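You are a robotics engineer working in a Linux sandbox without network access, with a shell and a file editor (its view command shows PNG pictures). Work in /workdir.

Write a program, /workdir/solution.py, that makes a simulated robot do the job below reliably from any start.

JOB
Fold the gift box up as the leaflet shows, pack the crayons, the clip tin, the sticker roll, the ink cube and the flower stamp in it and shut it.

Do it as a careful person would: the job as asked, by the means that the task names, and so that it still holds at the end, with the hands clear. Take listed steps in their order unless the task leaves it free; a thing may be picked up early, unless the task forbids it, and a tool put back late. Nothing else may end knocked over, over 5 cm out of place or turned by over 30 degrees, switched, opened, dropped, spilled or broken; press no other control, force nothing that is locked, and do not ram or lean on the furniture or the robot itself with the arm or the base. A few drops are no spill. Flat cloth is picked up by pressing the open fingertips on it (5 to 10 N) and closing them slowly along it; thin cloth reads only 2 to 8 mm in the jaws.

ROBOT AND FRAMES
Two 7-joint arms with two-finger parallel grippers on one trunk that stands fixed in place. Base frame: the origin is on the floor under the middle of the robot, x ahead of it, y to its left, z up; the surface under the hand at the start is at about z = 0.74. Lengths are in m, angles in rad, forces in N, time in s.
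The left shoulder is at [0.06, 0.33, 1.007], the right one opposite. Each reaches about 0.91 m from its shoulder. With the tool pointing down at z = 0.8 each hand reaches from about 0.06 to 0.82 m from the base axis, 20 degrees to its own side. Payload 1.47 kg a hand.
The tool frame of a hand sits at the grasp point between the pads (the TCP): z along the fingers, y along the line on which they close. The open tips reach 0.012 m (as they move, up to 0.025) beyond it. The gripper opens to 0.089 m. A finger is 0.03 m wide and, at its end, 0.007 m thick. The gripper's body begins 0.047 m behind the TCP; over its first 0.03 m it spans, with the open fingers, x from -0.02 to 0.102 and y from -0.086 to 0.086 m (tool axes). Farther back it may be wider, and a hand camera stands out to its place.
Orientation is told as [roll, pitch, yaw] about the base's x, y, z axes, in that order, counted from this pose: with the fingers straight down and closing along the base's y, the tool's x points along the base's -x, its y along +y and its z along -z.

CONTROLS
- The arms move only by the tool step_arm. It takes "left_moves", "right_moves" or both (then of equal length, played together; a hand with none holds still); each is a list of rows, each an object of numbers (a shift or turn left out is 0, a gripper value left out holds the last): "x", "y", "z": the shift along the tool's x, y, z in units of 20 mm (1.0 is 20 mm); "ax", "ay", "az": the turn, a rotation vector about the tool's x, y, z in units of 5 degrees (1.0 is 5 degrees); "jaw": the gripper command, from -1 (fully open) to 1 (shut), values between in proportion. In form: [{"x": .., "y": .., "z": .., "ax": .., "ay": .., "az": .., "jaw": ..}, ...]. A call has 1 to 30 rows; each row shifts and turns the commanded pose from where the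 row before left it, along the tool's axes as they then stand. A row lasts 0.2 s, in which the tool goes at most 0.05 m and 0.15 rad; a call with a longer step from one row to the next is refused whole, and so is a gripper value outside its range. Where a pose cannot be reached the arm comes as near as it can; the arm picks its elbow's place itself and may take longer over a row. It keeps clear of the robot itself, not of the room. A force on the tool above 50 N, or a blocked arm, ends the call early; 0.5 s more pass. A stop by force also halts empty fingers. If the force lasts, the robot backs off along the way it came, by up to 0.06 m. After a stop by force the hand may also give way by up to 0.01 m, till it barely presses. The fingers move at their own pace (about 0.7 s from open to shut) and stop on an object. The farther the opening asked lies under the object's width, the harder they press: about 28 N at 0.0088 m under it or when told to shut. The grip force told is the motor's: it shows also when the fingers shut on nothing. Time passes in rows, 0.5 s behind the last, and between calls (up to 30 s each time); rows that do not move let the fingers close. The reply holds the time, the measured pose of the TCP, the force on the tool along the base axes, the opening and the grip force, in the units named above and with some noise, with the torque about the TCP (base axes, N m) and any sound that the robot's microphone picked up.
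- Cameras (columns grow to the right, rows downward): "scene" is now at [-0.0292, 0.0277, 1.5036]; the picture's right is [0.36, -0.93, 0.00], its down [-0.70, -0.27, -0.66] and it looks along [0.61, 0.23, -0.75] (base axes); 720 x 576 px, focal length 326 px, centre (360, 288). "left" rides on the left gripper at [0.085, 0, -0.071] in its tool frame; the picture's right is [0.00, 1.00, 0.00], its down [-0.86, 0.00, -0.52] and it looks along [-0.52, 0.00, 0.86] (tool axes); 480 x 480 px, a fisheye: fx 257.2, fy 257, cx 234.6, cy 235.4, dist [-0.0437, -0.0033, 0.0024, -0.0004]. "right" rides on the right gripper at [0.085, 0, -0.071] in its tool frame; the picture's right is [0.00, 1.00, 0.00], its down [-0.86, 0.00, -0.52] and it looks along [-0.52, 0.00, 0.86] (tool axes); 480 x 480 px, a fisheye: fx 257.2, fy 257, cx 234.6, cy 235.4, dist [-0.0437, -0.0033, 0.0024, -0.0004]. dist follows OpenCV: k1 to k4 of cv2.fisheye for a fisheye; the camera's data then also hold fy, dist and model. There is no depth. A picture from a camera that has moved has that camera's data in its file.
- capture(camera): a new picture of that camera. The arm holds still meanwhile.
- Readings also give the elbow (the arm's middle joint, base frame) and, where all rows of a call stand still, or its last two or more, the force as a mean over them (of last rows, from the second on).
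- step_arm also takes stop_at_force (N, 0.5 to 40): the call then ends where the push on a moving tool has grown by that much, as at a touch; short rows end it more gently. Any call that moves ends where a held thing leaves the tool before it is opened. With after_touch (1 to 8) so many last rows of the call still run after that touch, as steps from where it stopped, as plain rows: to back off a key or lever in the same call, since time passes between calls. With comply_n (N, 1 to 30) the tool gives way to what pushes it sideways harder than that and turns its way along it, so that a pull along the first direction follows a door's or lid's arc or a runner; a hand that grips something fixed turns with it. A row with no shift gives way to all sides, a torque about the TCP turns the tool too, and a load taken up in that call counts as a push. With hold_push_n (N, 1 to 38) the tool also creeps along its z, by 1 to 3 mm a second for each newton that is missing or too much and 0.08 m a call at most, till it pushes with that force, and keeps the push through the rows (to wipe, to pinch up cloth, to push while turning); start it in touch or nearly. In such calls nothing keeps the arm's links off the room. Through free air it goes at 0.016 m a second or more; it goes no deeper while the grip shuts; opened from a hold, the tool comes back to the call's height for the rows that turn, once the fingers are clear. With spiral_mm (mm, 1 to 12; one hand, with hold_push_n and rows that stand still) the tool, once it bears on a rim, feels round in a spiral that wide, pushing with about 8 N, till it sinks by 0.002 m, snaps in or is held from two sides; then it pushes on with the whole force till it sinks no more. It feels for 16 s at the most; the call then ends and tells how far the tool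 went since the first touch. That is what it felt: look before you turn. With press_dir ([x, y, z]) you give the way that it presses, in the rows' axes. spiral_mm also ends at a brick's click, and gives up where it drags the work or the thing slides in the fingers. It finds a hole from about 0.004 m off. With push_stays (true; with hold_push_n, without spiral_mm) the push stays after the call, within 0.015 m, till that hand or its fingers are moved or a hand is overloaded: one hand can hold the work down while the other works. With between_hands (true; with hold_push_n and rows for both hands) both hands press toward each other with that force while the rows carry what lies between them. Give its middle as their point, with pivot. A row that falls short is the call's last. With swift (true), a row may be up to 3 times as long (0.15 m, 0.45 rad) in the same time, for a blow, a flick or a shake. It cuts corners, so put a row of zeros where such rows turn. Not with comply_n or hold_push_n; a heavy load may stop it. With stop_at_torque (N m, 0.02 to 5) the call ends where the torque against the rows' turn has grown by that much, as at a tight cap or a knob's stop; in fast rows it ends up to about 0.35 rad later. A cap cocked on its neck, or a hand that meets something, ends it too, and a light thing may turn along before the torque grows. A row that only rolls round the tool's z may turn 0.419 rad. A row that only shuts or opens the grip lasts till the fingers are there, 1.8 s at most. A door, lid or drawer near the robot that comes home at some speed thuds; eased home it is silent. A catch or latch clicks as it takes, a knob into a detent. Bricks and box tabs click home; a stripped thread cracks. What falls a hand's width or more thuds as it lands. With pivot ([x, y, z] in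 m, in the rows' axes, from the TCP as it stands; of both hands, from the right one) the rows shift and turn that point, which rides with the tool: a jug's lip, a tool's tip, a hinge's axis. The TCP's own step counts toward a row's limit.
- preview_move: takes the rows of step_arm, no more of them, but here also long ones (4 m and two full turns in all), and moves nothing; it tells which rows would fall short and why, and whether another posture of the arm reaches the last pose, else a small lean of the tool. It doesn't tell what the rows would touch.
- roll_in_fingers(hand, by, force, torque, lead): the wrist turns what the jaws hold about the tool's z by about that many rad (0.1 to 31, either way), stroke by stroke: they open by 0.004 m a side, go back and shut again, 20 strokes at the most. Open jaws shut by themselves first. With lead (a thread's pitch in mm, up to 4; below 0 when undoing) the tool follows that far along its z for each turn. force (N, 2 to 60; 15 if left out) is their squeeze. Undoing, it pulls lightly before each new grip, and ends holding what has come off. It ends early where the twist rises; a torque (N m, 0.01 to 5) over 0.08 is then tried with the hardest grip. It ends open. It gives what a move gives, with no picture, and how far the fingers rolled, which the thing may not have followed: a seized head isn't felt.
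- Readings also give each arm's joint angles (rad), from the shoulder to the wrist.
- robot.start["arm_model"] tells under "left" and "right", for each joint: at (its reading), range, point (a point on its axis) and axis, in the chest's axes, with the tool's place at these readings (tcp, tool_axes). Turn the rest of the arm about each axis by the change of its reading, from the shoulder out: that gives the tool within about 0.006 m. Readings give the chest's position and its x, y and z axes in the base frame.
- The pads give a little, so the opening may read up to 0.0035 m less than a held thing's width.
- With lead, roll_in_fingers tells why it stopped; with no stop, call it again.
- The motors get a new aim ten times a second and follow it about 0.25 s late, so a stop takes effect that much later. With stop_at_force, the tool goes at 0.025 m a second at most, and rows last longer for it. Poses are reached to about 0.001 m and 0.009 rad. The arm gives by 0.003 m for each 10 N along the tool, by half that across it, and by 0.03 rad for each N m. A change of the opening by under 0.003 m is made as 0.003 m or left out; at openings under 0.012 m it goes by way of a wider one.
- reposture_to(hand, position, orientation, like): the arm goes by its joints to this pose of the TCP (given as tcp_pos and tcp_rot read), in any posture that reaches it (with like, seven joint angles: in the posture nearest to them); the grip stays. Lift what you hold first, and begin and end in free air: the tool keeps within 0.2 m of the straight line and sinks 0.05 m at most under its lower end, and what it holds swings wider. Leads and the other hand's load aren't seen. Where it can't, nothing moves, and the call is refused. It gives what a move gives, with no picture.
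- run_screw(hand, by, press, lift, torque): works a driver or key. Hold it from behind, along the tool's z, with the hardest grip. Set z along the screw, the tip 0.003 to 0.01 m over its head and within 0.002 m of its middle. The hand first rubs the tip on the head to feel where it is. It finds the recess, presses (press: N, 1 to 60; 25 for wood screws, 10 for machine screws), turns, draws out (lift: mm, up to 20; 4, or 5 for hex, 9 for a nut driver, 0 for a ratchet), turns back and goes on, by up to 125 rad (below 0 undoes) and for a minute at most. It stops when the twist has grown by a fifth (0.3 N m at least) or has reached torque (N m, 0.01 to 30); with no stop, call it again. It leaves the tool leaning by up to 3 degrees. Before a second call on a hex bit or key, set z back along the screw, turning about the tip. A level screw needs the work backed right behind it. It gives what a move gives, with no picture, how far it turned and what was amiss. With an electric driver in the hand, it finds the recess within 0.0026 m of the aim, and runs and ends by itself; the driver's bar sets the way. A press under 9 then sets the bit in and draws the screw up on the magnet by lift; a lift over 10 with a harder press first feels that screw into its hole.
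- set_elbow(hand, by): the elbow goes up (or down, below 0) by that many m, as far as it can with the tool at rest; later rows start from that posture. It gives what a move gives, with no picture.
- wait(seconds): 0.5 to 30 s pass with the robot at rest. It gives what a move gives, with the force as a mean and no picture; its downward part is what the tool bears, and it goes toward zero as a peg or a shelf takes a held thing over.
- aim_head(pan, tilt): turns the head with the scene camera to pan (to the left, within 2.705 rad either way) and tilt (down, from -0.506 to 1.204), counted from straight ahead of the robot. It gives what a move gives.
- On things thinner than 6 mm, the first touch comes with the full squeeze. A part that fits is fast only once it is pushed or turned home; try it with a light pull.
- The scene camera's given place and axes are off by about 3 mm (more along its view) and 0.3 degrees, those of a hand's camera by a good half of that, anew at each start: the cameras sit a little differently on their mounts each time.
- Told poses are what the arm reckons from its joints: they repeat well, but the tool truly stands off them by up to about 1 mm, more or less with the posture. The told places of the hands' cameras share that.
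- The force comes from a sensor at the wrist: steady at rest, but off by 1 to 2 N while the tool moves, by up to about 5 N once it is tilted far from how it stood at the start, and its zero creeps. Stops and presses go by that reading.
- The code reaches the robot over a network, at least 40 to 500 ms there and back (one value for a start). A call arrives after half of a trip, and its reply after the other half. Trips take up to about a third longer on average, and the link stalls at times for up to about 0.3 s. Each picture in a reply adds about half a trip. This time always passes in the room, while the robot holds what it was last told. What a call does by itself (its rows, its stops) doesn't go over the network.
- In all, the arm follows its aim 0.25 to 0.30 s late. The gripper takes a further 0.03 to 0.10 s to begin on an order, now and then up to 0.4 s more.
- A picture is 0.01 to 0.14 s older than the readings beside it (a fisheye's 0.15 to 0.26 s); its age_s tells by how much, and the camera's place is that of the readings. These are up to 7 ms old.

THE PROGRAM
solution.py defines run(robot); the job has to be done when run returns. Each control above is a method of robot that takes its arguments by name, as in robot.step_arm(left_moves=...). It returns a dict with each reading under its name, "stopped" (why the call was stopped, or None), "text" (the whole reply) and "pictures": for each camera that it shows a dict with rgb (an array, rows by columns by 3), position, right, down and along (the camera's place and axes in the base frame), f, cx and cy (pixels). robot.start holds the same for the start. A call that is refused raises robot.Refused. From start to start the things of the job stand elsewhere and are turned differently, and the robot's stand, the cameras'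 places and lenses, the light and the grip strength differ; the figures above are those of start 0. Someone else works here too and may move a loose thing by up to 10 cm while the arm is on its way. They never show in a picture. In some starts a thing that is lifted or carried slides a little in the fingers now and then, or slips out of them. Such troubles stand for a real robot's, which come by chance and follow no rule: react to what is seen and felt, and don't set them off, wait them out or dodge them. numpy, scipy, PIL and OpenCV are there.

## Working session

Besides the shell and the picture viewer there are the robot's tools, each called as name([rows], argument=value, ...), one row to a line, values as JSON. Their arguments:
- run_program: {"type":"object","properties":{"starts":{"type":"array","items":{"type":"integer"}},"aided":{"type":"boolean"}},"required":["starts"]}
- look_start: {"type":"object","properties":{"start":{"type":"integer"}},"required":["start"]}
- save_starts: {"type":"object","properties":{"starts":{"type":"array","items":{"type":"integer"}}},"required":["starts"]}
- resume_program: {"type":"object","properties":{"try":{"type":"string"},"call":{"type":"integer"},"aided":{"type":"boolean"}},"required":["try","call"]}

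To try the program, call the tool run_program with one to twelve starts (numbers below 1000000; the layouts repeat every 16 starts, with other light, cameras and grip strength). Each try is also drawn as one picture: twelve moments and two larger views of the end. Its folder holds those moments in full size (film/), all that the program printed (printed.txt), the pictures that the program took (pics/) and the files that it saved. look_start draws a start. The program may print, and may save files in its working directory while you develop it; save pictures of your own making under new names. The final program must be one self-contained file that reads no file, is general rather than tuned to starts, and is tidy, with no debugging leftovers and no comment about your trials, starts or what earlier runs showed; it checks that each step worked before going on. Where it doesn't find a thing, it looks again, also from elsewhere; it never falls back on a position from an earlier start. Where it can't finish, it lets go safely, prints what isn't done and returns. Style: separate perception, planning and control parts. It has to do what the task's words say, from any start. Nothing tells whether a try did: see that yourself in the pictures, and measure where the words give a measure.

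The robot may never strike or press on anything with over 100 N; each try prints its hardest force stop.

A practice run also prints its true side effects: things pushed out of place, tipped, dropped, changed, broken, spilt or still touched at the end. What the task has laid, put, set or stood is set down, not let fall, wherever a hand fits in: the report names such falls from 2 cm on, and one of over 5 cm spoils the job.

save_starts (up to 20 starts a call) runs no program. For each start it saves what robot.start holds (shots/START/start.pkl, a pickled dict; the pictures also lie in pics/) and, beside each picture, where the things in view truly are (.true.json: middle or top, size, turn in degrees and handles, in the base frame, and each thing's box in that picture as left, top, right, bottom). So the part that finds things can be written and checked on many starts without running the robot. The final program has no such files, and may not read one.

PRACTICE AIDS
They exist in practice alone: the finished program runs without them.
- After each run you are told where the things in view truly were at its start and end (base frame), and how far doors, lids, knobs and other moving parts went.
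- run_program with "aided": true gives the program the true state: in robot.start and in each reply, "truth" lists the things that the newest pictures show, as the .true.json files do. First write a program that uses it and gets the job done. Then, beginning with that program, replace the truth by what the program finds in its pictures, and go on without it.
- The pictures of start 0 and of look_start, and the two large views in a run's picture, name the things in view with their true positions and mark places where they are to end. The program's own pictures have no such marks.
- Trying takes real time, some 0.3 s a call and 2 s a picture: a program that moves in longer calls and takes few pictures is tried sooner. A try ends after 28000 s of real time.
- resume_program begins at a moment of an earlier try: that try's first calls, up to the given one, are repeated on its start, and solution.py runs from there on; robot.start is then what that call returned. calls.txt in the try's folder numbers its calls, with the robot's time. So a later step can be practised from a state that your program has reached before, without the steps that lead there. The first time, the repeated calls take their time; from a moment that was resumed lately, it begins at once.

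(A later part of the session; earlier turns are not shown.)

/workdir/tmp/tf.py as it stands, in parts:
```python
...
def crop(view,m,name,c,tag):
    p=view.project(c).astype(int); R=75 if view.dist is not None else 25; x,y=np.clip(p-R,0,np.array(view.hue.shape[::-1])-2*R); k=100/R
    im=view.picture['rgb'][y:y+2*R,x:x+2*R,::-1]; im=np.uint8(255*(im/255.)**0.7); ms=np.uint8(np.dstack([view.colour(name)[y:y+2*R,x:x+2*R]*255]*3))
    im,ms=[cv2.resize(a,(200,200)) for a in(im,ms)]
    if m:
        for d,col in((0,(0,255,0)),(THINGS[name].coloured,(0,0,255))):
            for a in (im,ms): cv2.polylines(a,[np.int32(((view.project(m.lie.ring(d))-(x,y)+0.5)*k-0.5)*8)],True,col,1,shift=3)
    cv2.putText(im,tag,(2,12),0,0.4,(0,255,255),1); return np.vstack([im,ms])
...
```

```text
truly, at the start (base frame, m): gift box middle [0.525, 0.02, 0.741], turned -102.0 degrees; crayons middle [0.546, -0.237, 0.753], turned -104.0 degrees; gift box inside top [0.526, 0.02, 0.743], turned -102.0 degrees; clip tin middle [0.406, -0.166, 0.753], turned -90.0 degrees; sticker roll middle [0.464, -0.268, 0.753], turned -100.0 degrees; ink cube middle [0.39, -0.254, 0.753], turned -106.0 degrees; flower stamp middle [0.48, -0.179, 0.754], turned -92.0 degrees; gift box inner wall middle [0.385, 0.05, 0.741], turned to 0.0 degrees (shut 90.0, open 0.0); gift box wall top middle [0.409, 0.045, 0.741], turned to -0.0 degrees (shut 90.0, open 0.0); gift box front wall middle [0.433, 0.04, 0.741], turned to -0.0 degrees (shut 90.0, open 0.0); gift box left front ear middle [0.454, 0.151, 0.741], turned to -0.0 degrees (shut 90.0, open 0.0); gift box right front ear middle [0.408, -0.071, 0.741], turned to -0.0 degrees (shut 90.0, open 0.0); cream goods tray middle [0.472, -0.223, 0.745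], turned -100.0 degrees; gift box left side middle [0.548, 0.131, 0.741], turned to 0.0 degrees (shut 90.0, open 0.0); gift box right side middle [0.501, -0.09, 0.741], turned to 0.0 degrees (shut 90.0, open 0.0); rag middle [0.477, -0.467, 0.75], its own corners [[0.336, -0.367, 0.741], [0.338, -0.54, 0.744], [0.623, -0.589, 0.741], [0.612, -0.375, 0.741]], 58% lying open
truly, at the end (base frame, m): gift box middle [0.416, 0.082, 0.741], turned -89.0 degrees; crayons middle [0.443, 0.04, 0.752], turned -88.0 degrees; gift box inside top [0.417, 0.082, 0.743], turned -89.0 degrees; clip tin middle [0.44, 0.108, 0.752], turned -147.0 degrees; sticker roll middle [0.387, 0.128, 0.752], turned -105.0 degrees; ink cube middle [0.388, 0.073, 0.752], turned -88.0 degrees; flower stamp middle [0.39, 0.026, 0.753], turned -178.0 degrees; gift box right lid wing middle [0.422, -0.005, 0.766], turned to 90.6 degrees (shut 90.0, open 0.0); gift box right side middle [0.417, -0.01, 0.763], turned to 89.5 degrees (shut 90.0, open 0.0); gift box right back ear middle [0.485, 0.016, 0.763], turned to 89.3 degrees (shut 90.0, open 0.0); gift box right front ear middle [0.348, 0.016, 0.763], turned to 89.5 degrees (shut 90.0, open 0.0); gift box lid middle [0.423, 0.082, 0.782], turned to 94.9 degrees (shut 90.0, open 0.0); gift box wall top middle [0.347, 0.08, 0.785], turned to 84.4 degrees (shut 90.0, open 0.0); gift box inner wall middle [0.351, 0.08, 0.764], turned to 94.6 degrees (shut 90.0, open 0.0); gift box lid flap middle [0.355, 0.08, 0.762], turned to 84.6 degrees (shut 90.0, open 0.0); gift box front wall middle [0.344, 0.08, 0.763], turned to 89.3 degrees (shut 90.0, open 0.0)
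truly, parts that move: gift box inner wall turns from 90 (shut) to 0 (open) degrees: 0 at the start, 0 to 108.9 on the way, 94.6 at the end; gift box wall top turns from 90 (shut) to 0 (open) degrees: -0 at the start, -0 to 97.4 on the way, 84.4 at the end; gift box front wall turns from 90 (shut) to 0 (open) degrees: -0 at the start, -0 to 90.6 on the way, 89.3 at the end; gift box left front ear turns from 90 (shut) to 0 (open) degrees: -0 at the start, -71.2 to 158.5 on the way, 89.5 at the end; gift box right front ear turns from 90 (shut) to 0 (open) degrees: -0 at the start, -50 to 159.6 on the way, 89.5 at the end; gift box left side turns from 90 (shut) to 0 (open) degrees: 0 at the start, -0.1 to 158.6 on the way, 89.6 at the end; gift box right side turns from 90 (shut) to 0 (open) degrees: 0 at the start, -0.1 to 152.6 on the way, 89.5 at the end; gift box right back ear turns from 90 (shut) to 0 (open) degrees: 0 at the start, -49.9 to 163 on the way, 89.3 at the end
The box is folded, packed and shut.

start 1016: the program ran to its end; ended at 606 s after 296 calls; force stops 0; side effects: none; picture: runs/091_start1016/film.png
truly, at the start (base frame, m): gift box middle [0.564, 0.188, 0.741], turned -112.0 degrees; crayons middle [0.63, -0.088, 0.753], turned -94.0 degrees; gift box inside top [0.566, 0.187, 0.743], turned -112.0 degrees; clip tin middle [0.48, -0.044, 0.753], turned -80.0 degrees; sticker roll middle [0.555, -0.133, 0.753], turned -90.0 degrees; ink cube middle [0.48, -0.134, 0.753], turned -96.0 degrees; flower stamp middle [0.555, -0.043, 0.754], turned -82.0 degrees; gift box front wall middle [0.478, 0.224, 0.741], turned to -0.0 degrees (shut 90.0, open 0.0); gift box wall top middle [0.455, 0.233, 0.741], turned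 to -0.0 degrees (shut 90.0, open 0.0); gift box inner wall middle [0.433, 0.242, 0.741], turned to 0.0 degrees (shut 90.0, open 0.0); gift box left front ear middle [0.519, 0.329, 0.741], turned to -0.0 degrees (shut 90.0, open 0.0); gift box right front ear middle [0.433, 0.12, 0.741], turned to -0.0 degrees (shut 90.0, open 0.0); gift box left side middle [0.608, 0.293, 0.741], turned to 0.0 degrees (shut 90.0, open 0.0); gift box right side middle [0.521, 0.083, 0.741], turned to 0.0 degrees (shut 90.0, open 0.0); gift box back wall middle [0.651, 0.152, 0.741], turned to -0.0 degrees (shut 90.0, open 0.0); cream goods tray middle [0.555, -0.088, 0.745], turned -90.0 degrees
truly, at the end (base frame, m): gift box middle [0.455, 0.183, 0.741], turned -90.0 degrees; crayons middle [0.479, 0.14, 0.752], turned -90.0 degrees; gift box inside top [0.457, 0.183, 0.743], turned -90.0 degrees; clip tin middle [0.478, 0.208, 0.752], turned -134.0 degrees; sticker roll middle [0.425, 0.231, 0.752], turned -95.0 degrees; ink cube middle [0.426, 0.176, 0.752], turned -89.0 degrees; flower stamp middle [0.425, 0.129, 0.753], turned -90.0 degrees; gift box right lid wing middle [0.46, 0.096, 0.766], turned to 90.7 degrees (shut 90.0, open 0.0); gift box right side middle [0.455, 0.091, 0.763], turned to 89.5 degrees (shut 90.0, open 0.0); gift box right back ear middle [0.523, 0.115, 0.763], turned to 89.3 degrees (shut 90.0, open 0.0); gift box right front ear middle [0.386, 0.118, 0.763], turned to 89.5 degrees (shut 90.0, open 0.0); gift box lid middle [0.462, 0.183, 0.782], turned to 95.0 degrees (shut 90.0, open 0.0); gift box wall top middle [0.386, 0.183, 0.785], turned to 83.6 degrees (shut 90.0, open 0.0); gift box inner wall middle [0.39, 0.183, 0.764], turned to 95.4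 degrees (shut 90.0, open 0.0); gift box lid flap middle [0.395, 0.183, 0.762], turned to 84.6 degrees (shut 90.0, open 0.0); gift box back wall middle [0.527, 0.183, 0.763], turned to 87.3 degrees (shut 90.0, open 0.0)
truly, parts that move: gift box front wall turns from 90 (shut) to 0 (open) degrees: -0 at the start, -0 to 90.7 on the way, 89.3 at the end; gift box wall top turns from 90 (shut) to 0 (open) degrees: -0 at the start, -0 to 97.5 on the way, 83.6 at the end; gift box inner wall turns from 90 (shut) to 0 (open) degrees: 0 at the start, 0 to 111.1 on the way, 95.4 at the end; gift box left front ear turns from 90 (shut) to 0 (open) degrees: -0 at the start, -71.2 to 158.8 on the way, 89.5 at the end; gift box right front ear turns from 90 (shut) to 0 (open) degrees: -0 at the start, -54.1 to 157.8 on the way, 89.5 at the end; gift box left side turns from 90 (shut) to 0 (open) degrees: 0 at the start, -0.1 to 158.7 on the way, 89.5 at the end; gift box right side turns from 90 (shut) to 0 (open) degrees: 0 at the start, -0.1 to 153.7 on the way, 89.5 at the end; gift box back wall turns from 90 (shut) to 0 (open) degrees: -0 at the start, -0.2 to 90.6 on the way, 87.3 at the end
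The box is folded, packed and shut.

start 1017: the program ran to its end; ended at 645 s after 299 calls; force stops 0; side effects: none; picture: runs/091_start1017/film.png
truly, at the start (base frame, m): gift box middle [0.616, 0.32, 0.741], turned -86.0 degrees; crayons middle [0.454, -0.032, 0.753], turned 110.0 degrees; gift box inside top [0.617, 0.32, 0.743], turned -86.0 degrees; clip tin middle [0.609, -0.011, 0.753], turned 124.0 degrees; sticker roll middle [0.503, 0.04, 0.753], turned 114.0 degrees; ink cube middle [0.572, 0.071, 0.753], turned 108.0 degrees; flower stamp middle [0.54, -0.042, 0.754], turned 122.0 degrees; gift box inner wall middle [0.473, 0.31, 0.741], turned to 0.0 degrees (shut 90.0, open 0.0); gift box wall top middle [0.498, 0.312, 0.741], turned to -0.0 degrees (shut 90.0, open 0.0); gift box front wall middle [0.523, 0.314, 0.741], turned to -0.0 degrees (shut 90.0, open 0.0); gift box right front ear middle [0.529, 0.201, 0.741], turned to -0.0 degrees (shut 90.0, open 0.0); gift box left front ear middle [0.512, 0.426, 0.741], turned to -0.0 degrees (shut 90.0, open 0.0); gift box right side middle [0.624, 0.207, 0.741], turned to 0.0 degrees (shut 90.0, open 0.0); gift box left side middle [0.607, 0.433, 0.741], turned to 0.0 degrees (shut 90.0, open 0.0); gift box back wall middle [0.709, 0.327, 0.741], turned to -0.0 degrees (shut 90.0, open 0.0); cream goods tray middle [0.522, -0.001, 0.745], turned 114.0 degrees
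truly, at the end (base frame, m): gift box middle [0.421, 0.274, 0.741], turned -92.0 degrees; crayons middle [0.447, 0.232, 0.752], turned 88.0 degrees; gift box inside top [0.423, 0.274, 0.743], turned -92.0 degrees; clip tin middle [0.447, 0.299, 0.752], turned 42.0 degrees; sticker roll middle [0.394, 0.324, 0.752], turned 108.0 degrees; ink cube middle [0.394, 0.271, 0.752], turned 88.0 degrees; flower stamp middle [0.391, 0.221, 0.753], turned 179.0 degrees; gift box right lid wing middle [0.423, 0.188, 0.766], turned to 92.5 degrees (shut 90.0, open 0.0); gift box right side middle [0.418, 0.182, 0.763], turned to 89.4 degrees (shut 90.0, open 0.0); gift box right back ear middle [0.488, 0.205, 0.763], turned to 89.7 degrees (shut 90.0, open 0.0); gift box right front ear middle [0.351, 0.211, 0.763], turned to 89.5 degrees (shut 90.0, open 0.0); gift box lid middle [0.428, 0.274, 0.782], turned to 94.4 degrees (shut 90.0, open 0.0); gift box wall top middle [0.353, 0.276, 0.785], turned to 84.7 degrees (shut 90.0, open 0.0); gift box lid flap middle [0.361, 0.276, 0.763], turned to 85.2 degrees (shut 90.0, open 0.0); gift box inner wall middle [0.357, 0.276, 0.764], turned to 94.3 degrees (shut 90.0, open 0.0); gift box front wall middle [0.349, 0.276, 0.763], turned to 89.3 degrees (shut 90.0, open 0.0)
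truly, parts that move: gift box inner wall turns from 90 (shut) to 0 (open) degrees: 0 at the start, 0 to 108.9 on the way, 94.3 at the end; gift box wall top turns from 90 (shut) to 0 (open) degrees: -0 at the start, -0 to 98.1 on the way, 84.7 at the end; gift box front wall turns from 90 (shut) to 0 (open) degrees: -0 at the start, -0.1 to 90.8 on the way, 89.3 at the end; gift box right front ear turns from 90 (shut) to 0 (open) degrees: -0 at the start, -57.4 to 159.1 on the way, 89.5 at the end; gift box left front ear turns from 90 (shut) to 0 (open) degrees: -0 at the start, -72.4 to 160.8 on the way, 89.5 at the end; gift box right side turns from 90 (shut) to 0 (open) degrees: 0 at the start, -0.1 to 154.7 on the way, 89.4 at the end; gift box left side turns from 90 (shut) to 0 (open) degrees: 0 at the start, -0.1 to 159.1 on the way, 89.3 at the end; gift box back wall turns from 90 (shut) to 0 (open) degrees: -0 at the start, -0.6 to 90.6 on the way, 87.6 at the end
The box is folded, packed and shut.

start 1018: the program ran to its end; ended at 631 s after 302 calls; force stops 0; side effects: none; picture: runs/091_start1018/film.png
truly, at the start (base frame, m): gift box middle [0.533, 0.209, 0.741], turned -107.0 degrees; crayons middle [0.575, -0.187, 0.753], turned 170.0 degrees; gift box inside top [0.535, 0.208, 0.743], turned -107.0 degrees; clip tin middle [0.635, -0.043, 0.753], turned -176.0 degrees; sticker roll middle [0.538, -0.108, 0.753], turned 174.0 degrees; ink cube middle [0.545, -0.033, 0.753], turned 168.0 degrees; flower stamp middle [0.627, -0.117, 0.754], turned -178.0 degrees; gift box front wall middle [0.444, 0.237, 0.741], turned to -0.0 degrees (shut 90.0, open 0.0); gift box wall top middle [0.421, 0.244, 0.741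], turned to -0.0 degrees (shut 90.0, open 0.0); gift box inner wall middle [0.397, 0.252, 0.741], turned to 0.0 degrees (shut 90.0, open 0.0); gift box right front ear middle [0.409, 0.13, 0.741], turned to -0.0 degrees (shut 90.0, open 0.0); gift box right side middle [0.5, 0.101, 0.741], turned to 0.0 degrees (shut 90.0, open 0.0); gift box left front ear middle [0.476, 0.345, 0.741], turned to -0.0 degrees (shut 90.0, open 0.0); gift box left side middle [0.567, 0.317, 0.741], turned to 0.0 degrees (shut 90.0, open 0.0); gift box back wall middle [0.622, 0.181, 0.741], turned to -0.0 degrees (shut 90.0, open 0.0); gift box right back ear middle [0.588, 0.074, 0.741], turned to 0.0 degrees (shut 90.0, open 0.0)
truly, at the end (base frame, m): gift box middle [0.42, 0.2, 0.741], turned -89.0 degrees; crayons middle [0.447, 0.158, 0.752], turned 91.0 degrees; gift box inside top [0.422, 0.2, 0.743], turned -89.0 degrees; clip tin middle [0.446, 0.225, 0.752], turned 96.0 degrees; sticker roll middle [0.392, 0.249, 0.752], turned -179.0 degrees; ink cube middle [0.393, 0.191, 0.752], turned -179.0 degrees; flower stamp middle [0.393, 0.144, 0.753], turned -179.0 degrees; gift box right lid wing middle [0.427, 0.113, 0.765], turned to 91.8 degrees (shut 90.0, open 0.0); gift box right side middle [0.422, 0.108, 0.763], turned to 89.5 degrees (shut 90.0, open 0.0); gift box right back ear middle [0.49, 0.134, 0.763], turned to 89.3 degrees (shut 90.0, open 0.0); gift box right front ear middle [0.353, 0.134, 0.763], turned to 89.5 degrees (shut 90.0, open 0.0); gift box lid middle [0.427, 0.2, 0.782], turned to 94.9 degrees (shut 90.0, open 0.0); gift box wall top middle [0.352, 0.199, 0.785], turned to 85.1 degrees (shut 90.0, open 0.0); gift box inner wall middle [0.356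, 0.199, 0.764], turned to 93.9 degrees (shut 90.0, open 0.0); gift box lid flap middle [0.36, 0.199, 0.762], turned to 84.6 degrees (shut 90.0, open 0.0); gift box front wall middle [0.349, 0.199, 0.763], turned to 89.3 degrees (shut 90.0, open 0.0)
truly, parts that move: gift box front wall turns from 90 (shut) to 0 (open) degrees: -0 at the start, -0 to 90.7 on the way, 89.3 at the end; gift box wall top turns from 90 (shut) to 0 (open) degrees: -0 at the start, -0 to 98.2 on the way, 85.1 at the end; gift box inner wall turns from 90 (shut) to 0 (open) degrees: 0 at the start, 0 to 109.8 on the way, 93.9 at the end; gift box right front ear turns from 90 (shut) to 0 (open) degrees: -0 at the start, -56.1 to 158.2 on the way, 89.5 at the end; gift box right side turns from 90 (shut) to 0 (open) degrees: 0 at the start, -0.1 to 154.3 on the way, 89.5 at the end; gift box left front ear turns from 90 (shut) to 0 (open) degrees: -0 at the start, -71.9 to 160.4 on the way, 89.5 at the end; gift box left side turns from 90 (shut) to 0 (open) degrees: 0 at the start, -0.1 to 158.9 on the way, 89.9 at the end; gift box back wall turns from 90 (shut) to 0 (open) degrees: -0 at the start, -0.5 to 90.6 on the way, 87.4 at the end
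The box is folded, packed and shut.

start 1019: the program ran to its end; ended at 619 s after 295 calls; force stops 0; side effects: none; picture: runs/091_start1019/film.png
truly, at the start (base frame, m): gift box middle [0.408, 0.306, 0.741], turned -57.0 degrees; crayons middle [0.443, -0.041, 0.753], turned 98.0 degrees; gift box inside top [0.41, 0.307, 0.743], turned -57.0 degrees; clip tin middle [0.6, -0.054, 0.753], turned 112.0 degrees; sticker roll middle [0.507, 0.019, 0.753], turned 102.0 degrees; ink cube middle [0.581, 0.034, 0.753], turned 96.0 degrees; flower stamp middle [0.526, -0.069, 0.754], turned 110.0 degrees; cream goods tray middle [0.517, -0.025, 0.745], turned 102.0 degrees; rag middle [0.477, -0.267, 0.75], its own corners [[0.336, -0.167, 0.741], [0.338, -0.34, 0.744], [0.623, -0.389, 0.741], [0.612, -0.175, 0.741]], 58% lying open; gift box back wall middle [0.486, 0.357, 0.741], turned to -0.0 degrees (shut 90.0, open 0.0); gift box left side middle [0.347, 0.401, 0.741], turned to 0.0 degrees (shut 90.0, open 0.0); gift box left back ear middle [0.424, 0.451, 0.741], turned to 0.0 degrees (shut 90.0, open 0.0); gift box front wall middle [0.33, 0.255, 0.741], turned to -0.0 degrees (shut 90.0, open 0.0); gift box right side middle [0.47, 0.211, 0.741], turned to 0.0 degrees (shut 90.0, open 0.0); gift box wall top middle [0.309, 0.241, 0.741], turned to -0.0 degrees (shut 90.0, open 0.0); gift box left front ear middle [0.267, 0.349, 0.741], turned to -0.0 degrees (shut 90.0, open 0.0)
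truly, at the end (base frame, m): gift box middle [0.396, 0.267, 0.741], turned -92.0 degrees; crayons middle [0.42, 0.223, 0.752], turned 89.0 degrees; gift box inside top [0.398, 0.267, 0.743], turned -92.0 degrees; clip tin middle [0.422, 0.289, 0.752], turned 31.0 degrees; sticker roll middle [0.37, 0.316, 0.752], turned 81.0 degrees; ink cube middle [0.368, 0.258, 0.752], turned 89.0 degrees; flower stamp middle [0.366, 0.213, 0.753], turned 88.0 degrees; gift box right lid wing middle [0.398, 0.18, 0.766], turned to 90.4 degrees (shut 90.0, open 0.0); gift box right side middle [0.393, 0.175, 0.763], turned to 89.4 degrees (shut 90.0, open 0.0); gift box right back ear middle [0.462, 0.197, 0.763], turned to 89.3 degrees (shut 90.0, open 0.0); gift box right front ear middle [0.325, 0.205, 0.763], turned to 89.5 degrees (shut 90.0, open 0.0); gift box lid middle [0.403, 0.266, 0.782], turned to 94.8 degrees (shut 90.0, open 0.0); gift box wall top middle [0.327, 0.269, 0.785], turned to 82.8 degrees (shut 90.0, open 0.0); gift box inner wall middle [0.331, 0.269, 0.764], turned to 96.1 degrees (shut 90.0, open 0.0); gift box lid flap middle [0.336, 0.269, 0.762], turned to 84.9 degrees (shut 90.0, open 0.0); gift box front wall middle [0.324, 0.269, 0.763], turned to 89.4 degrees (shut 90.0, open 0.0)
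truly, parts that move: gift box back wall turns from 90 (shut) to 0 (open) degrees: -0 at the start, -0.1 to 90.6 on the way, 87.4 at the end; gift box left side turns from 90 (shut) to 0 (open) degrees: 0 at the start, 0 to 159 on the way, 89.6 at the end; gift box left back ear turns from 90 (shut) to 0 (open) degrees: 0 at the start, -72.3 to 169.6 on the way, 89.4 at the end; gift box front wall turns from 90 (shut) to 0 (open) degrees: -0 at the start, -0 to 90.9 on the way, 89.4 at the end; gift box right side turns from 90 (shut) to 0 (open) degrees: 0 at the start, -0.1 to 152 on the way, 89.4 at the end; gift box wall top turns from 90 (shut) to 0 (open) degrees: -0 at the start, -0 to 98.1 on the way, 82.8 at the end; gift box left front ear turns from 90 (shut) to 0 (open) degrees: -0 at the start, -72.4 to 159.1 on the way, 89.5 at the end; gift box left lid wing turns from 90 (shut) to 0 (open) degrees: 0 at the start, -0.1 to 172 on the way, 90.6 at the end
The box is folded, packed and shut.

start 1020: the program ran to its end; ended at 617 s after 294 calls; force stops 0; side effects: none; picture: runs/091_start1020/film.png
truly, at the start (base frame, m): gift box middle [0.497, 0.25, 0.741], turned -95.0 degrees; crayons middle [0.386, -0.007, 0.753], turned 67.0 degrees; gift box inside top [0.499, 0.249, 0.743], turned -95.0 degrees; clip tin middle [0.513, -0.098, 0.753], turned 81.0 degrees; sticker roll middle [0.471, 0.011, 0.753], turned 71.0 degrees; ink cube middle [0.542, -0.013, 0.753], turned 65.0 degrees; flower stamp middle [0.442, -0.074, 0.754], turned 79.0 degrees; cream goods tray middle [0.456, -0.031, 0.745], turned 71.0 degrees; gift box left side middle [0.507, 0.362, 0.741], turned to 0.0 degrees (shut 90.0, open 0.0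); gift box left front ear middle [0.412, 0.371, 0.741], turned to -0.0 degrees (shut 90.0, open 0.0); gift box left back ear middle [0.599, 0.354, 0.741], turned to 0.0 degrees (shut 90.0, open 0.0); gift box front wall middle [0.404, 0.258, 0.741], turned to -0.0 degrees (shut 90.0, open 0.0); gift box wall top middle [0.379, 0.26, 0.741], turned to -0.0 degrees (shut 90.0, open 0.0); gift box back wall middle [0.59, 0.241, 0.741], turned to -0.0 degrees (shut 90.0, open 0.0); gift box inner wall middle [0.355, 0.262, 0.741], turned to 0.0 degrees (shut 90.0, open 0.0); rag middle [0.477, -0.317, 0.75], its own corners [[0.336, -0.217, 0.741], [0.338, -0.391, 0.744], [0.622, -0.44, 0.741], [0.612, -0.225, 0.741]], 58% lying open
truly, at the end (base frame, m): gift box middle [0.408, 0.249, 0.741], turned -92.0 degrees; crayons middle [0.432, 0.205, 0.752], turned 88.0 degrees; gift box inside top [0.409, 0.249, 0.743], turned -92.0 degrees; clip tin middle [0.433, 0.273, 0.752], turned -6.0 degrees; sticker roll middle [0.38, 0.298, 0.752], turned 76.0 degrees; ink cube middle [0.378, 0.243, 0.752], turned 89.0 degrees; flower stamp middle [0.376, 0.196, 0.753], turned -2.0 degrees; gift box right lid wing middle [0.409, 0.162, 0.766], turned to 90.6 degrees (shut 90.0, open 0.0); gift box right side middle [0.405, 0.157, 0.763], turned to 89.3 degrees (shut 90.0, open 0.0); gift box right front ear middle [0.337, 0.187, 0.763], turned to 89.5 degrees (shut 90.0, open 0.0); gift box right back ear middle [0.474, 0.18, 0.763], turned to 89.3 degrees (shut 90.0, open 0.0); gift box lid middle [0.414, 0.249, 0.782], turned to 94.1 degrees (shut 90.0, open 0.0); gift box wall top middle [0.339, 0.251, 0.785], turned to 83.4 degrees (shut 90.0, open 0.0); gift box lid flap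 middle [0.347, 0.251, 0.763], turned to 85.5 degrees (shut 90.0, open 0.0); gift box inner wall middle [0.343, 0.251, 0.764], turned to 95.5 degrees (shut 90.0, open 0.0); cream goods tray middle [0.456, -0.031, 0.745], turned 71.0 degrees
truly, parts that move: gift box left side turns from 90 (shut) to 0 (open) degrees: 0 at the start, -0.1 to 159.2 on the way, 89.3 at the end; gift box left front ear turns from 90 (shut) to 0 (open) degrees: -0 at the start, -73 to 159.7 on the way, 89.5 at the end; gift box left back ear turns from 90 (shut) to 0 (open) degrees: 0 at the start, -73 to 166.9 on the way, 89.4 at the end; gift box front wall turns from 90 (shut) to 0 (open) degrees: -0 at the start, -0 to 90.8 on the way, 89.3 at the end; gift box wall top turns from 90 (shut) to 0 (open) degrees: -0 at the start, -0 to 97.7 on the way, 83.4 at the end; gift box back wall turns from 90 (shut) to 0 (open) degrees: -0 at the start, -0.4 to 90.6 on the way, 87.6 at the end; gift box inner wall turns from 90 (shut) to 0 (open) degrees: 0 at the start, 0 to 110.4 on the way, 95.5 at the end; gift box right side turns from 90 (shut) to 0 (open) degrees: 0 at the start, -0.1 to 151.5 on the way, 89.3 at the end
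The box is folded, packed and shut.

start 1021: the program ran to its end; ended at 695 s after 295 calls; force stops 0; side effects: none; picture: runs/091_start1021/film.png
truly, at the start (base frame, m): gift box middle [0.464, 0.218, 0.741], turned -97.0 degrees; crayons middle [0.617, -0.143, 0.753], turned -122.0 degrees; gift box inside top [0.466, 0.218, 0.743], turned -97.0 degrees; clip tin middle [0.506, -0.034, 0.753], turned -108.0 degrees; sticker roll middle [0.53, -0.148, 0.753], turned -118.0 degrees; ink cube middle [0.464, -0.113, 0.753], turned -124.0 degrees; flower stamp middle [0.572, -0.069, 0.754], turned -110.0 degrees; gift box front wall middle [0.372, 0.229, 0.741], turned to -0.0 degrees (shut 90.0, open 0.0); gift box wall top middle [0.347, 0.231, 0.741], turned to -0.0 degrees (shut 90.0, open 0.0); gift box inner wall middle [0.323, 0.234, 0.741], turned to 0.0 degrees (shut 90.0, open 0.0); cream goods tray middle [0.551, -0.108, 0.745], turned -118.0 degrees; gift box right side middle [0.451, 0.105, 0.741], turned to 0.0 degrees (shut 90.0, open 0.0); gift box right front ear middle [0.357, 0.117, 0.741], turned to -0.0 degrees (shut 90.0, open 0.0); gift box left side middle [0.477, 0.33, 0.741], turned to 0.0 degrees (shut 90.0, open 0.0); gift box left front ear middle [0.382, 0.341, 0.741], turned to -0.0 degrees (shut 90.0, open 0.0); gift box back wall middle [0.557, 0.207, 0.741], turned to -0.0 degrees (shut 90.0, open 0.0)
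truly, at the end (base frame, m): gift box middle [0.407, 0.173, 0.741], turned -92.0 degrees; crayons middle [0.431, 0.13, 0.752], turned -92.0 degrees; gift box inside top [0.409, 0.173, 0.743], turned -92.0 degrees; clip tin middle [0.431, 0.197, 0.752], turned -169.0 degrees; sticker roll middle [0.38, 0.223, 0.752], turned -116.0 degrees; ink cube middle [0.379, 0.166, 0.752], turned -91.0 degrees; flower stamp middle [0.376, 0.118, 0.753], turned 179.0 degrees; gift box right lid wing middle [0.408, 0.086, 0.766], turned to 90.7 degrees (shut 90.0, open 0.0); gift box right side middle [0.404, 0.082, 0.763], turned to 89.4 degrees (shut 90.0, open 0.0); gift box right back ear middle [0.472, 0.104, 0.763], turned to 91.4 degrees (shut 90.0, open 0.0); gift box right front ear middle [0.337, 0.111, 0.763], turned to 89.5 degrees (shut 90.0, open 0.0); gift box lid middle [0.413, 0.173, 0.782], turned to 93.1 degrees (shut 90.0, open 0.0); gift box wall top middle [0.338, 0.176, 0.785], turned to 84.1 degrees (shut 90.0, open 0.0); gift box lid flap middle [0.346, 0.175, 0.763], turned to 86.8 degrees (shut 90.0, open 0.0); gift box inner wall middle [0.342, 0.175, 0.764], turned to 94.9 degrees (shut 90.0, open 0.0); gift box front wall middle [0.335, 0.176, 0.763], turned to 89.3 degrees (shut 90.0, open 0.0)
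truly, parts that move: gift box front wall turns from 90 (shut) to 0 (open) degrees: -0 at the start, -0 to 90.7 on the way, 89.3 at the end; gift box wall top turns from 90 (shut) to 0 (open) degrees: -0 at the start, -0 to 98.2 on the way, 84.1 at the end; gift box inner wall turns from 90 (shut) to 0 (open) degrees: 0 at the start, 0 to 110.6 on the way, 94.9 at the end; gift box right side turns from 90 (shut) to 0 (open) degrees: 0 at the start, -0.1 to 152.3 on the way, 89.4 at the end; gift box right front ear turns from 90 (shut) to 0 (open) degrees: -0 at the start, -49.1 to 159.6 on the way, 89.5 at the end; gift box left side turns from 90 (shut) to 0 (open) degrees: 0 at the start, -0.2 to 159.6 on the way, 89.3 at the end; gift box left front ear turns from 90 (shut) to 0 (open) degrees: -0 at the start, -74.3 to 156.8 on the way, 89.5 at the end; gift box back wall turns from 90 (shut) to 0 (open) degrees: -0 at the start, -0.9 to 90.6 on the way, 88.6 at the end
The box is folded, packed and shut.

start 1022: the program ran to its end; ended at 627 s after 305 calls; force stops 0; side effects: none; picture: runs/091_start1022/film.png
truly, at the start (base frame, m): gift box middle [0.588, 0.259, 0.741], turned -89.0 degrees; crayons middle [0.618, -0.075, 0.753], turned -98.0 degrees; gift box inside top [0.589, 0.259, 0.743], turned -89.0 degrees; clip tin middle [0.471, -0.021, 0.753], turned -84.0 degrees; sticker roll middle [0.54, -0.115, 0.753], turned -94.0 degrees; ink cube middle [0.466, -0.111, 0.753], turned -100.0 degrees; flower stamp middle [0.546, -0.025, 0.754], turned -86.0 degrees; gift box left side middle [0.586, 0.372, 0.741], turned to 0.0 degrees (shut 90.0, open 0.0); gift box left front ear middle [0.49, 0.37, 0.741], turned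 to -0.0 degrees (shut 90.0, open 0.0); gift box front wall middle [0.494, 0.257, 0.741], turned to -0.0 degrees (shut 90.0, open 0.0); gift box wall top middle [0.469, 0.257, 0.741], turned to -0.0 degrees (shut 90.0, open 0.0); gift box left back ear middle [0.678, 0.373, 0.741], turned to 0.0 degrees (shut 90.0, open 0.0); gift box inner wall middle [0.445, 0.256, 0.741], turned to 0.0 degrees (shut 90.0, open 0.0); gift box back wall middle [0.681, 0.26, 0.741], turned to -0.0 degrees (shut 90.0, open 0.0); gift box right side middle [0.589, 0.145, 0.741], turned to 0.0 degrees (shut 90.0, open 0.0); gift box right front ear middle [0.494, 0.144, 0.741], turned to -0.0 degrees (shut 90.0, open 0.0)
truly, at the end (base frame, m): gift box middle [0.438, 0.206, 0.741], turned -92.0 degrees; crayons middle [0.463, 0.163, 0.752], turned -92.0 degrees; gift box inside top [0.44, 0.206, 0.743], turned -92.0 degrees; clip tin middle [0.465, 0.23, 0.752], turned -104.0 degrees; sticker roll middle [0.413, 0.255, 0.752], turned -91.0 degrees; ink cube middle [0.409, 0.202, 0.752], turned -91.0 degrees; flower stamp middle [0.406, 0.152, 0.753], turned -91.0 degrees; gift box right side middle [0.436, 0.115, 0.763], turned to 89.7 degrees (shut 90.0, open 0.0); gift box right lid wing middle [0.441, 0.12, 0.765], turned to 92.3 degrees (shut 90.0, open 0.0); gift box right front ear middle [0.368, 0.144, 0.763], turned to 89.5 degrees (shut 90.0, open 0.0); gift box right back ear middle [0.505, 0.137, 0.763], turned to 89.6 degrees (shut 90.0, open 0.0); gift box lid middle [0.445, 0.206, 0.781], turned to 95.5 degrees (shut 90.0, open 0.0); gift box wall top middle [0.37, 0.208, 0.785], turned to 84.3 degrees (shut 90.0, open 0.0); gift box inner wall middle [0.373, 0.208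, 0.764], turned to 94.7 degrees (shut 90.0, open 0.0); gift box lid flap middle [0.378, 0.208, 0.761], turned to 84.0 degrees (shut 90.0, open 0.0); gift box front wall middle [0.366, 0.208, 0.763], turned to 89.3 degrees (shut 90.0, open 0.0)
truly, parts that move: gift box left side turns from 90 (shut) to 0 (open) degrees: 0 at the start, -0.1 to 158.7 on the way, 89.7 at the end; gift box left front ear turns from 90 (shut) to 0 (open) degrees: -0 at the start, -71.4 to 160.5 on the way, 89.5 at the end; gift box front wall turns from 90 (shut) to 0 (open) degrees: -0 at the start, -0 to 90.7 on the way, 89.3 at the end; gift box wall top turns from 90 (shut) to 0 (open) degrees: -0 at the start, -0 to 98.1 on the way, 84.3 at the end; gift box left back ear turns from 90 (shut) to 0 (open) degrees: 0 at the start, -71.4 to 167.4 on the way, 89.3 at the end; gift box inner wall turns from 90 (shut) to 0 (open) degrees: 0 at the start, 0 to 110.5 on the way, 94.7 at the end; gift box back wall turns from 90 (shut) to 0 (open) degrees: -0 at the start, -0 to 90.6 on the way, 87.3 at the end; gift box right side turns from 90 (shut) to 0 (open) degrees: 0 at the start, -0.1 to 155.2 on the way, 89.7 at the end
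The box is folded, packed and shut.

start 1023: the program ran to its end; ended at 665 s after 294 calls; force stops 0; side effects: none; picture: runs/091_start1023/film.png
truly, at the start (base frame, m): gift box middle [0.594, 0.256, 0.741], turned -118.0 degrees; crayons middle [0.46, 0.004, 0.753], turned -3.0 degrees; gift box inside top [0.595, 0.255, 0.743], turned -118.0 degrees; clip tin middle [0.418, -0.147, 0.753], turned 11.0 degrees; sticker roll middle [0.506, -0.071, 0.753], turned 1.0 degrees; ink cube middle [0.508, -0.146, 0.753], turned -5.0 degrees; flower stamp middle [0.416, -0.072, 0.754], turned 9.0 degrees; gift box right front ear middle [0.457, 0.2, 0.741], turned to -0.0 degrees (shut 90.0, open 0.0); gift box wall top middle [0.489, 0.311, 0.741], turned to -0.0 degrees (shut 90.0, open 0.0); gift box front wall middle [0.511, 0.3, 0.741], turned to -0.0 degrees (shut 90.0, open 0.0); gift box inner wall middle [0.468, 0.322, 0.741], turned to 0.0 degrees (shut 90.0, open 0.0); gift box right side middle [0.541, 0.156, 0.741], turned to 0.0 degrees (shut 90.0, open 0.0); gift box left front ear middle [0.562, 0.4, 0.741], turned to -0.0 degrees (shut 90.0, open 0.0); gift box right back ear middle [0.623, 0.113, 0.741], turned to 0.0 degrees (shut 90.0, open 0.0); cream goods tray middle [0.461, -0.071, 0.745], turned 1.0 degrees; gift box back wall middle [0.676, 0.213, 0.741], turned to -0.0 degrees (shut 90.0, open 0.0)
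truly, at the end (base frame, m): gift box middle [0.438, 0.232, 0.741], turned -95.0 degrees; crayons middle [0.458, 0.186, 0.752], turned -95.0 degrees; gift box inside top [0.439, 0.232, 0.743], turned -95.0 degrees; clip tin middle [0.463, 0.253, 0.752], turned -10.0 degrees; sticker roll middle [0.412, 0.282, 0.752], turned -1.0 degrees; ink cube middle [0.408, 0.227, 0.752], turned -4.0 degrees; flower stamp middle [0.403, 0.18, 0.753], turned -5.0 degrees; gift box right lid wing middle [0.435, 0.145, 0.765], turned to 92.5 degrees (shut 90.0, open 0.0); gift box right side middle [0.43, 0.14, 0.763], turned to 89.5 degrees (shut 90.0, open 0.0); gift box right back ear middle [0.5, 0.159, 0.763], turned to 89.4 degrees (shut 90.0, open 0.0); gift box right front ear middle [0.364, 0.173, 0.763], turned to 89.5 degrees (shut 90.0, open 0.0); gift box lid middle [0.444, 0.231, 0.782], turned to 94.7 degrees (shut 90.0, open 0.0); gift box wall top middle [0.369, 0.238, 0.785], turned to 85.1 degrees (shut 90.0, open 0.0); gift box inner wall middle [0.373, 0.237, 0.764], turned to 93.9 degrees (shut 90.0, open 0.0); gift box lid flap middle [0.378, 0.237, 0.762], turned to 84.9 degrees (shut 90.0, open 0.0); gift box front wall middle [0.366, 0.238, 0.763], turned to 89.3 degrees (shut 90.0, open 0.0)
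truly, parts that move: gift box right front ear turns from 90 (shut) to 0 (open) degrees: -0 at the start, -55.2 to 159.2 on the way, 89.5 at the end; gift box wall top turns from 90 (shut) to 0 (open) degrees: -0 at the start, -0 to 98.1 on the way, 85.1 at the end; gift box front wall turns from 90 (shut) to 0 (open) degrees: -0 at the start, -0 to 90.8 on the way, 89.3 at the end; gift box inner wall turns from 90 (shut) to 0 (open) degrees: 0 at the start, 0 to 110.5 on the way, 93.9 at the end; gift box right side turns from 90 (shut) to 0 (open) degrees: 0 at the start, -0.1 to 154.1 on the way, 89.5 at the end; gift box left front ear turns from 90 (shut) to 0 (open) degrees: -0 at the start, -72.9 to 159.1 on the way, 89.5 at the end; gift box right back ear turns from 90 (shut) to 0 (open) degrees: 0 at the start, -55.2 to 163.9 on the way, 89.4 at the end; gift box back wall turns from 90 (shut) to 0 (open) degrees: -0 at the start, -0.2 to 90.6 on the way, 87.6 at the end
The box is folded, packed and shut.
```

View /workdir/runs/091_start1022/film.png

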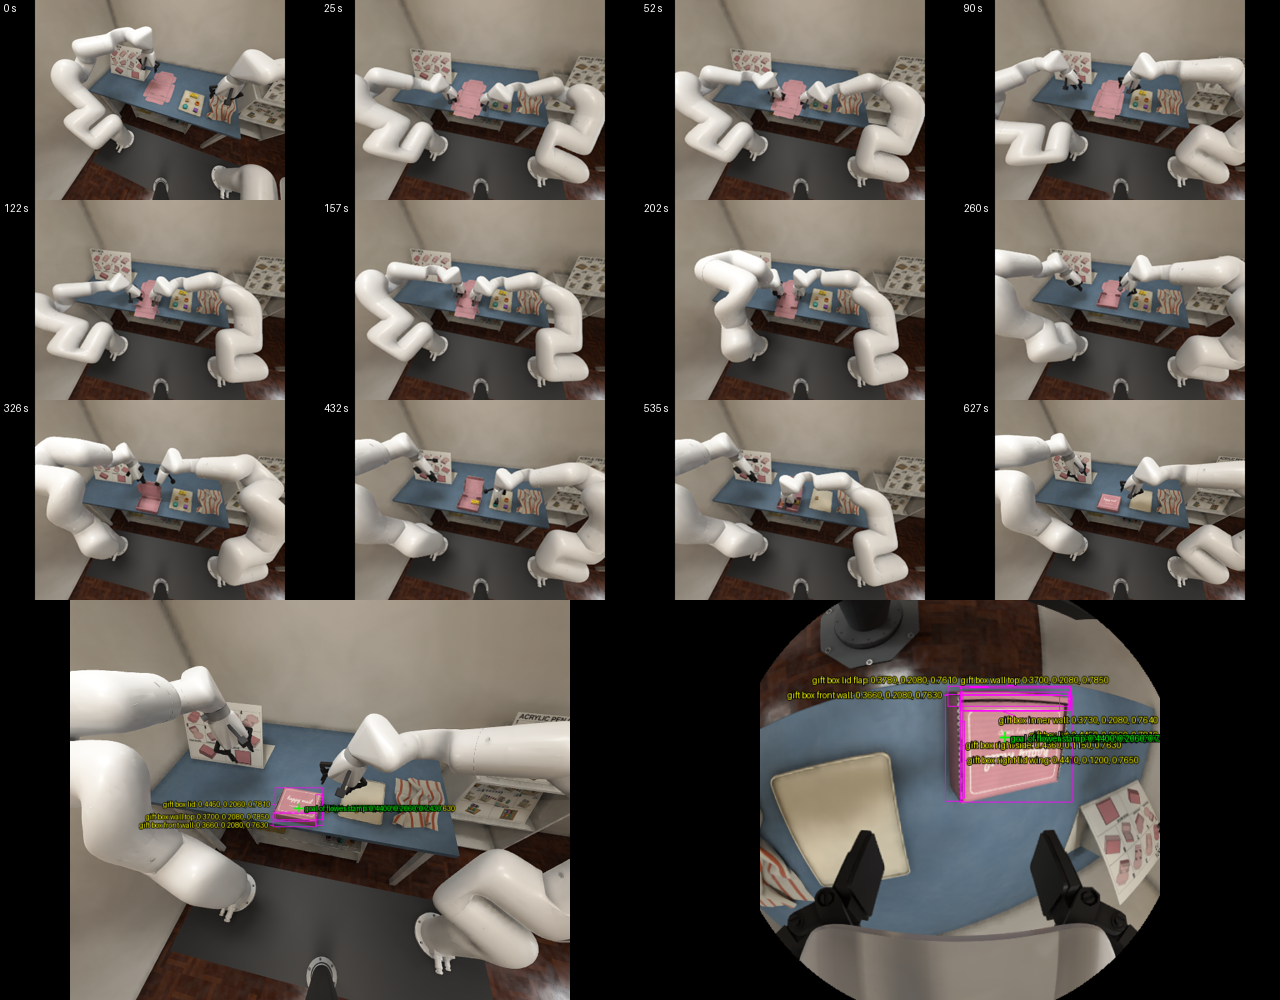

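```bash
cd /workdir && python3 - <<'EOF'
from PIL import Image, ImageDraw
import glob
ds=sorted(glob.glob('runs/091_*')); W=Image.new('RGB',(4*400,3*400))
for i,d in enumerate(ds):
    f=sorted(glob.glob(d+'/pics/*_right.png'))[-1]
    im=Image.open(f).crop((60,10,420,370)).resize((400,400),Image.LANCZOS); ImageDraw.Draw(im).text((5,5),d[-4:],fill='yellow'); W.paste(im,(i%4*400,i//4*400))
W.save('tmp/ends.png')
EOF
cat runs/091_*/printed.txt | sort | uniq -c
```

```text
     12 The box is folded, packed and shut.
```

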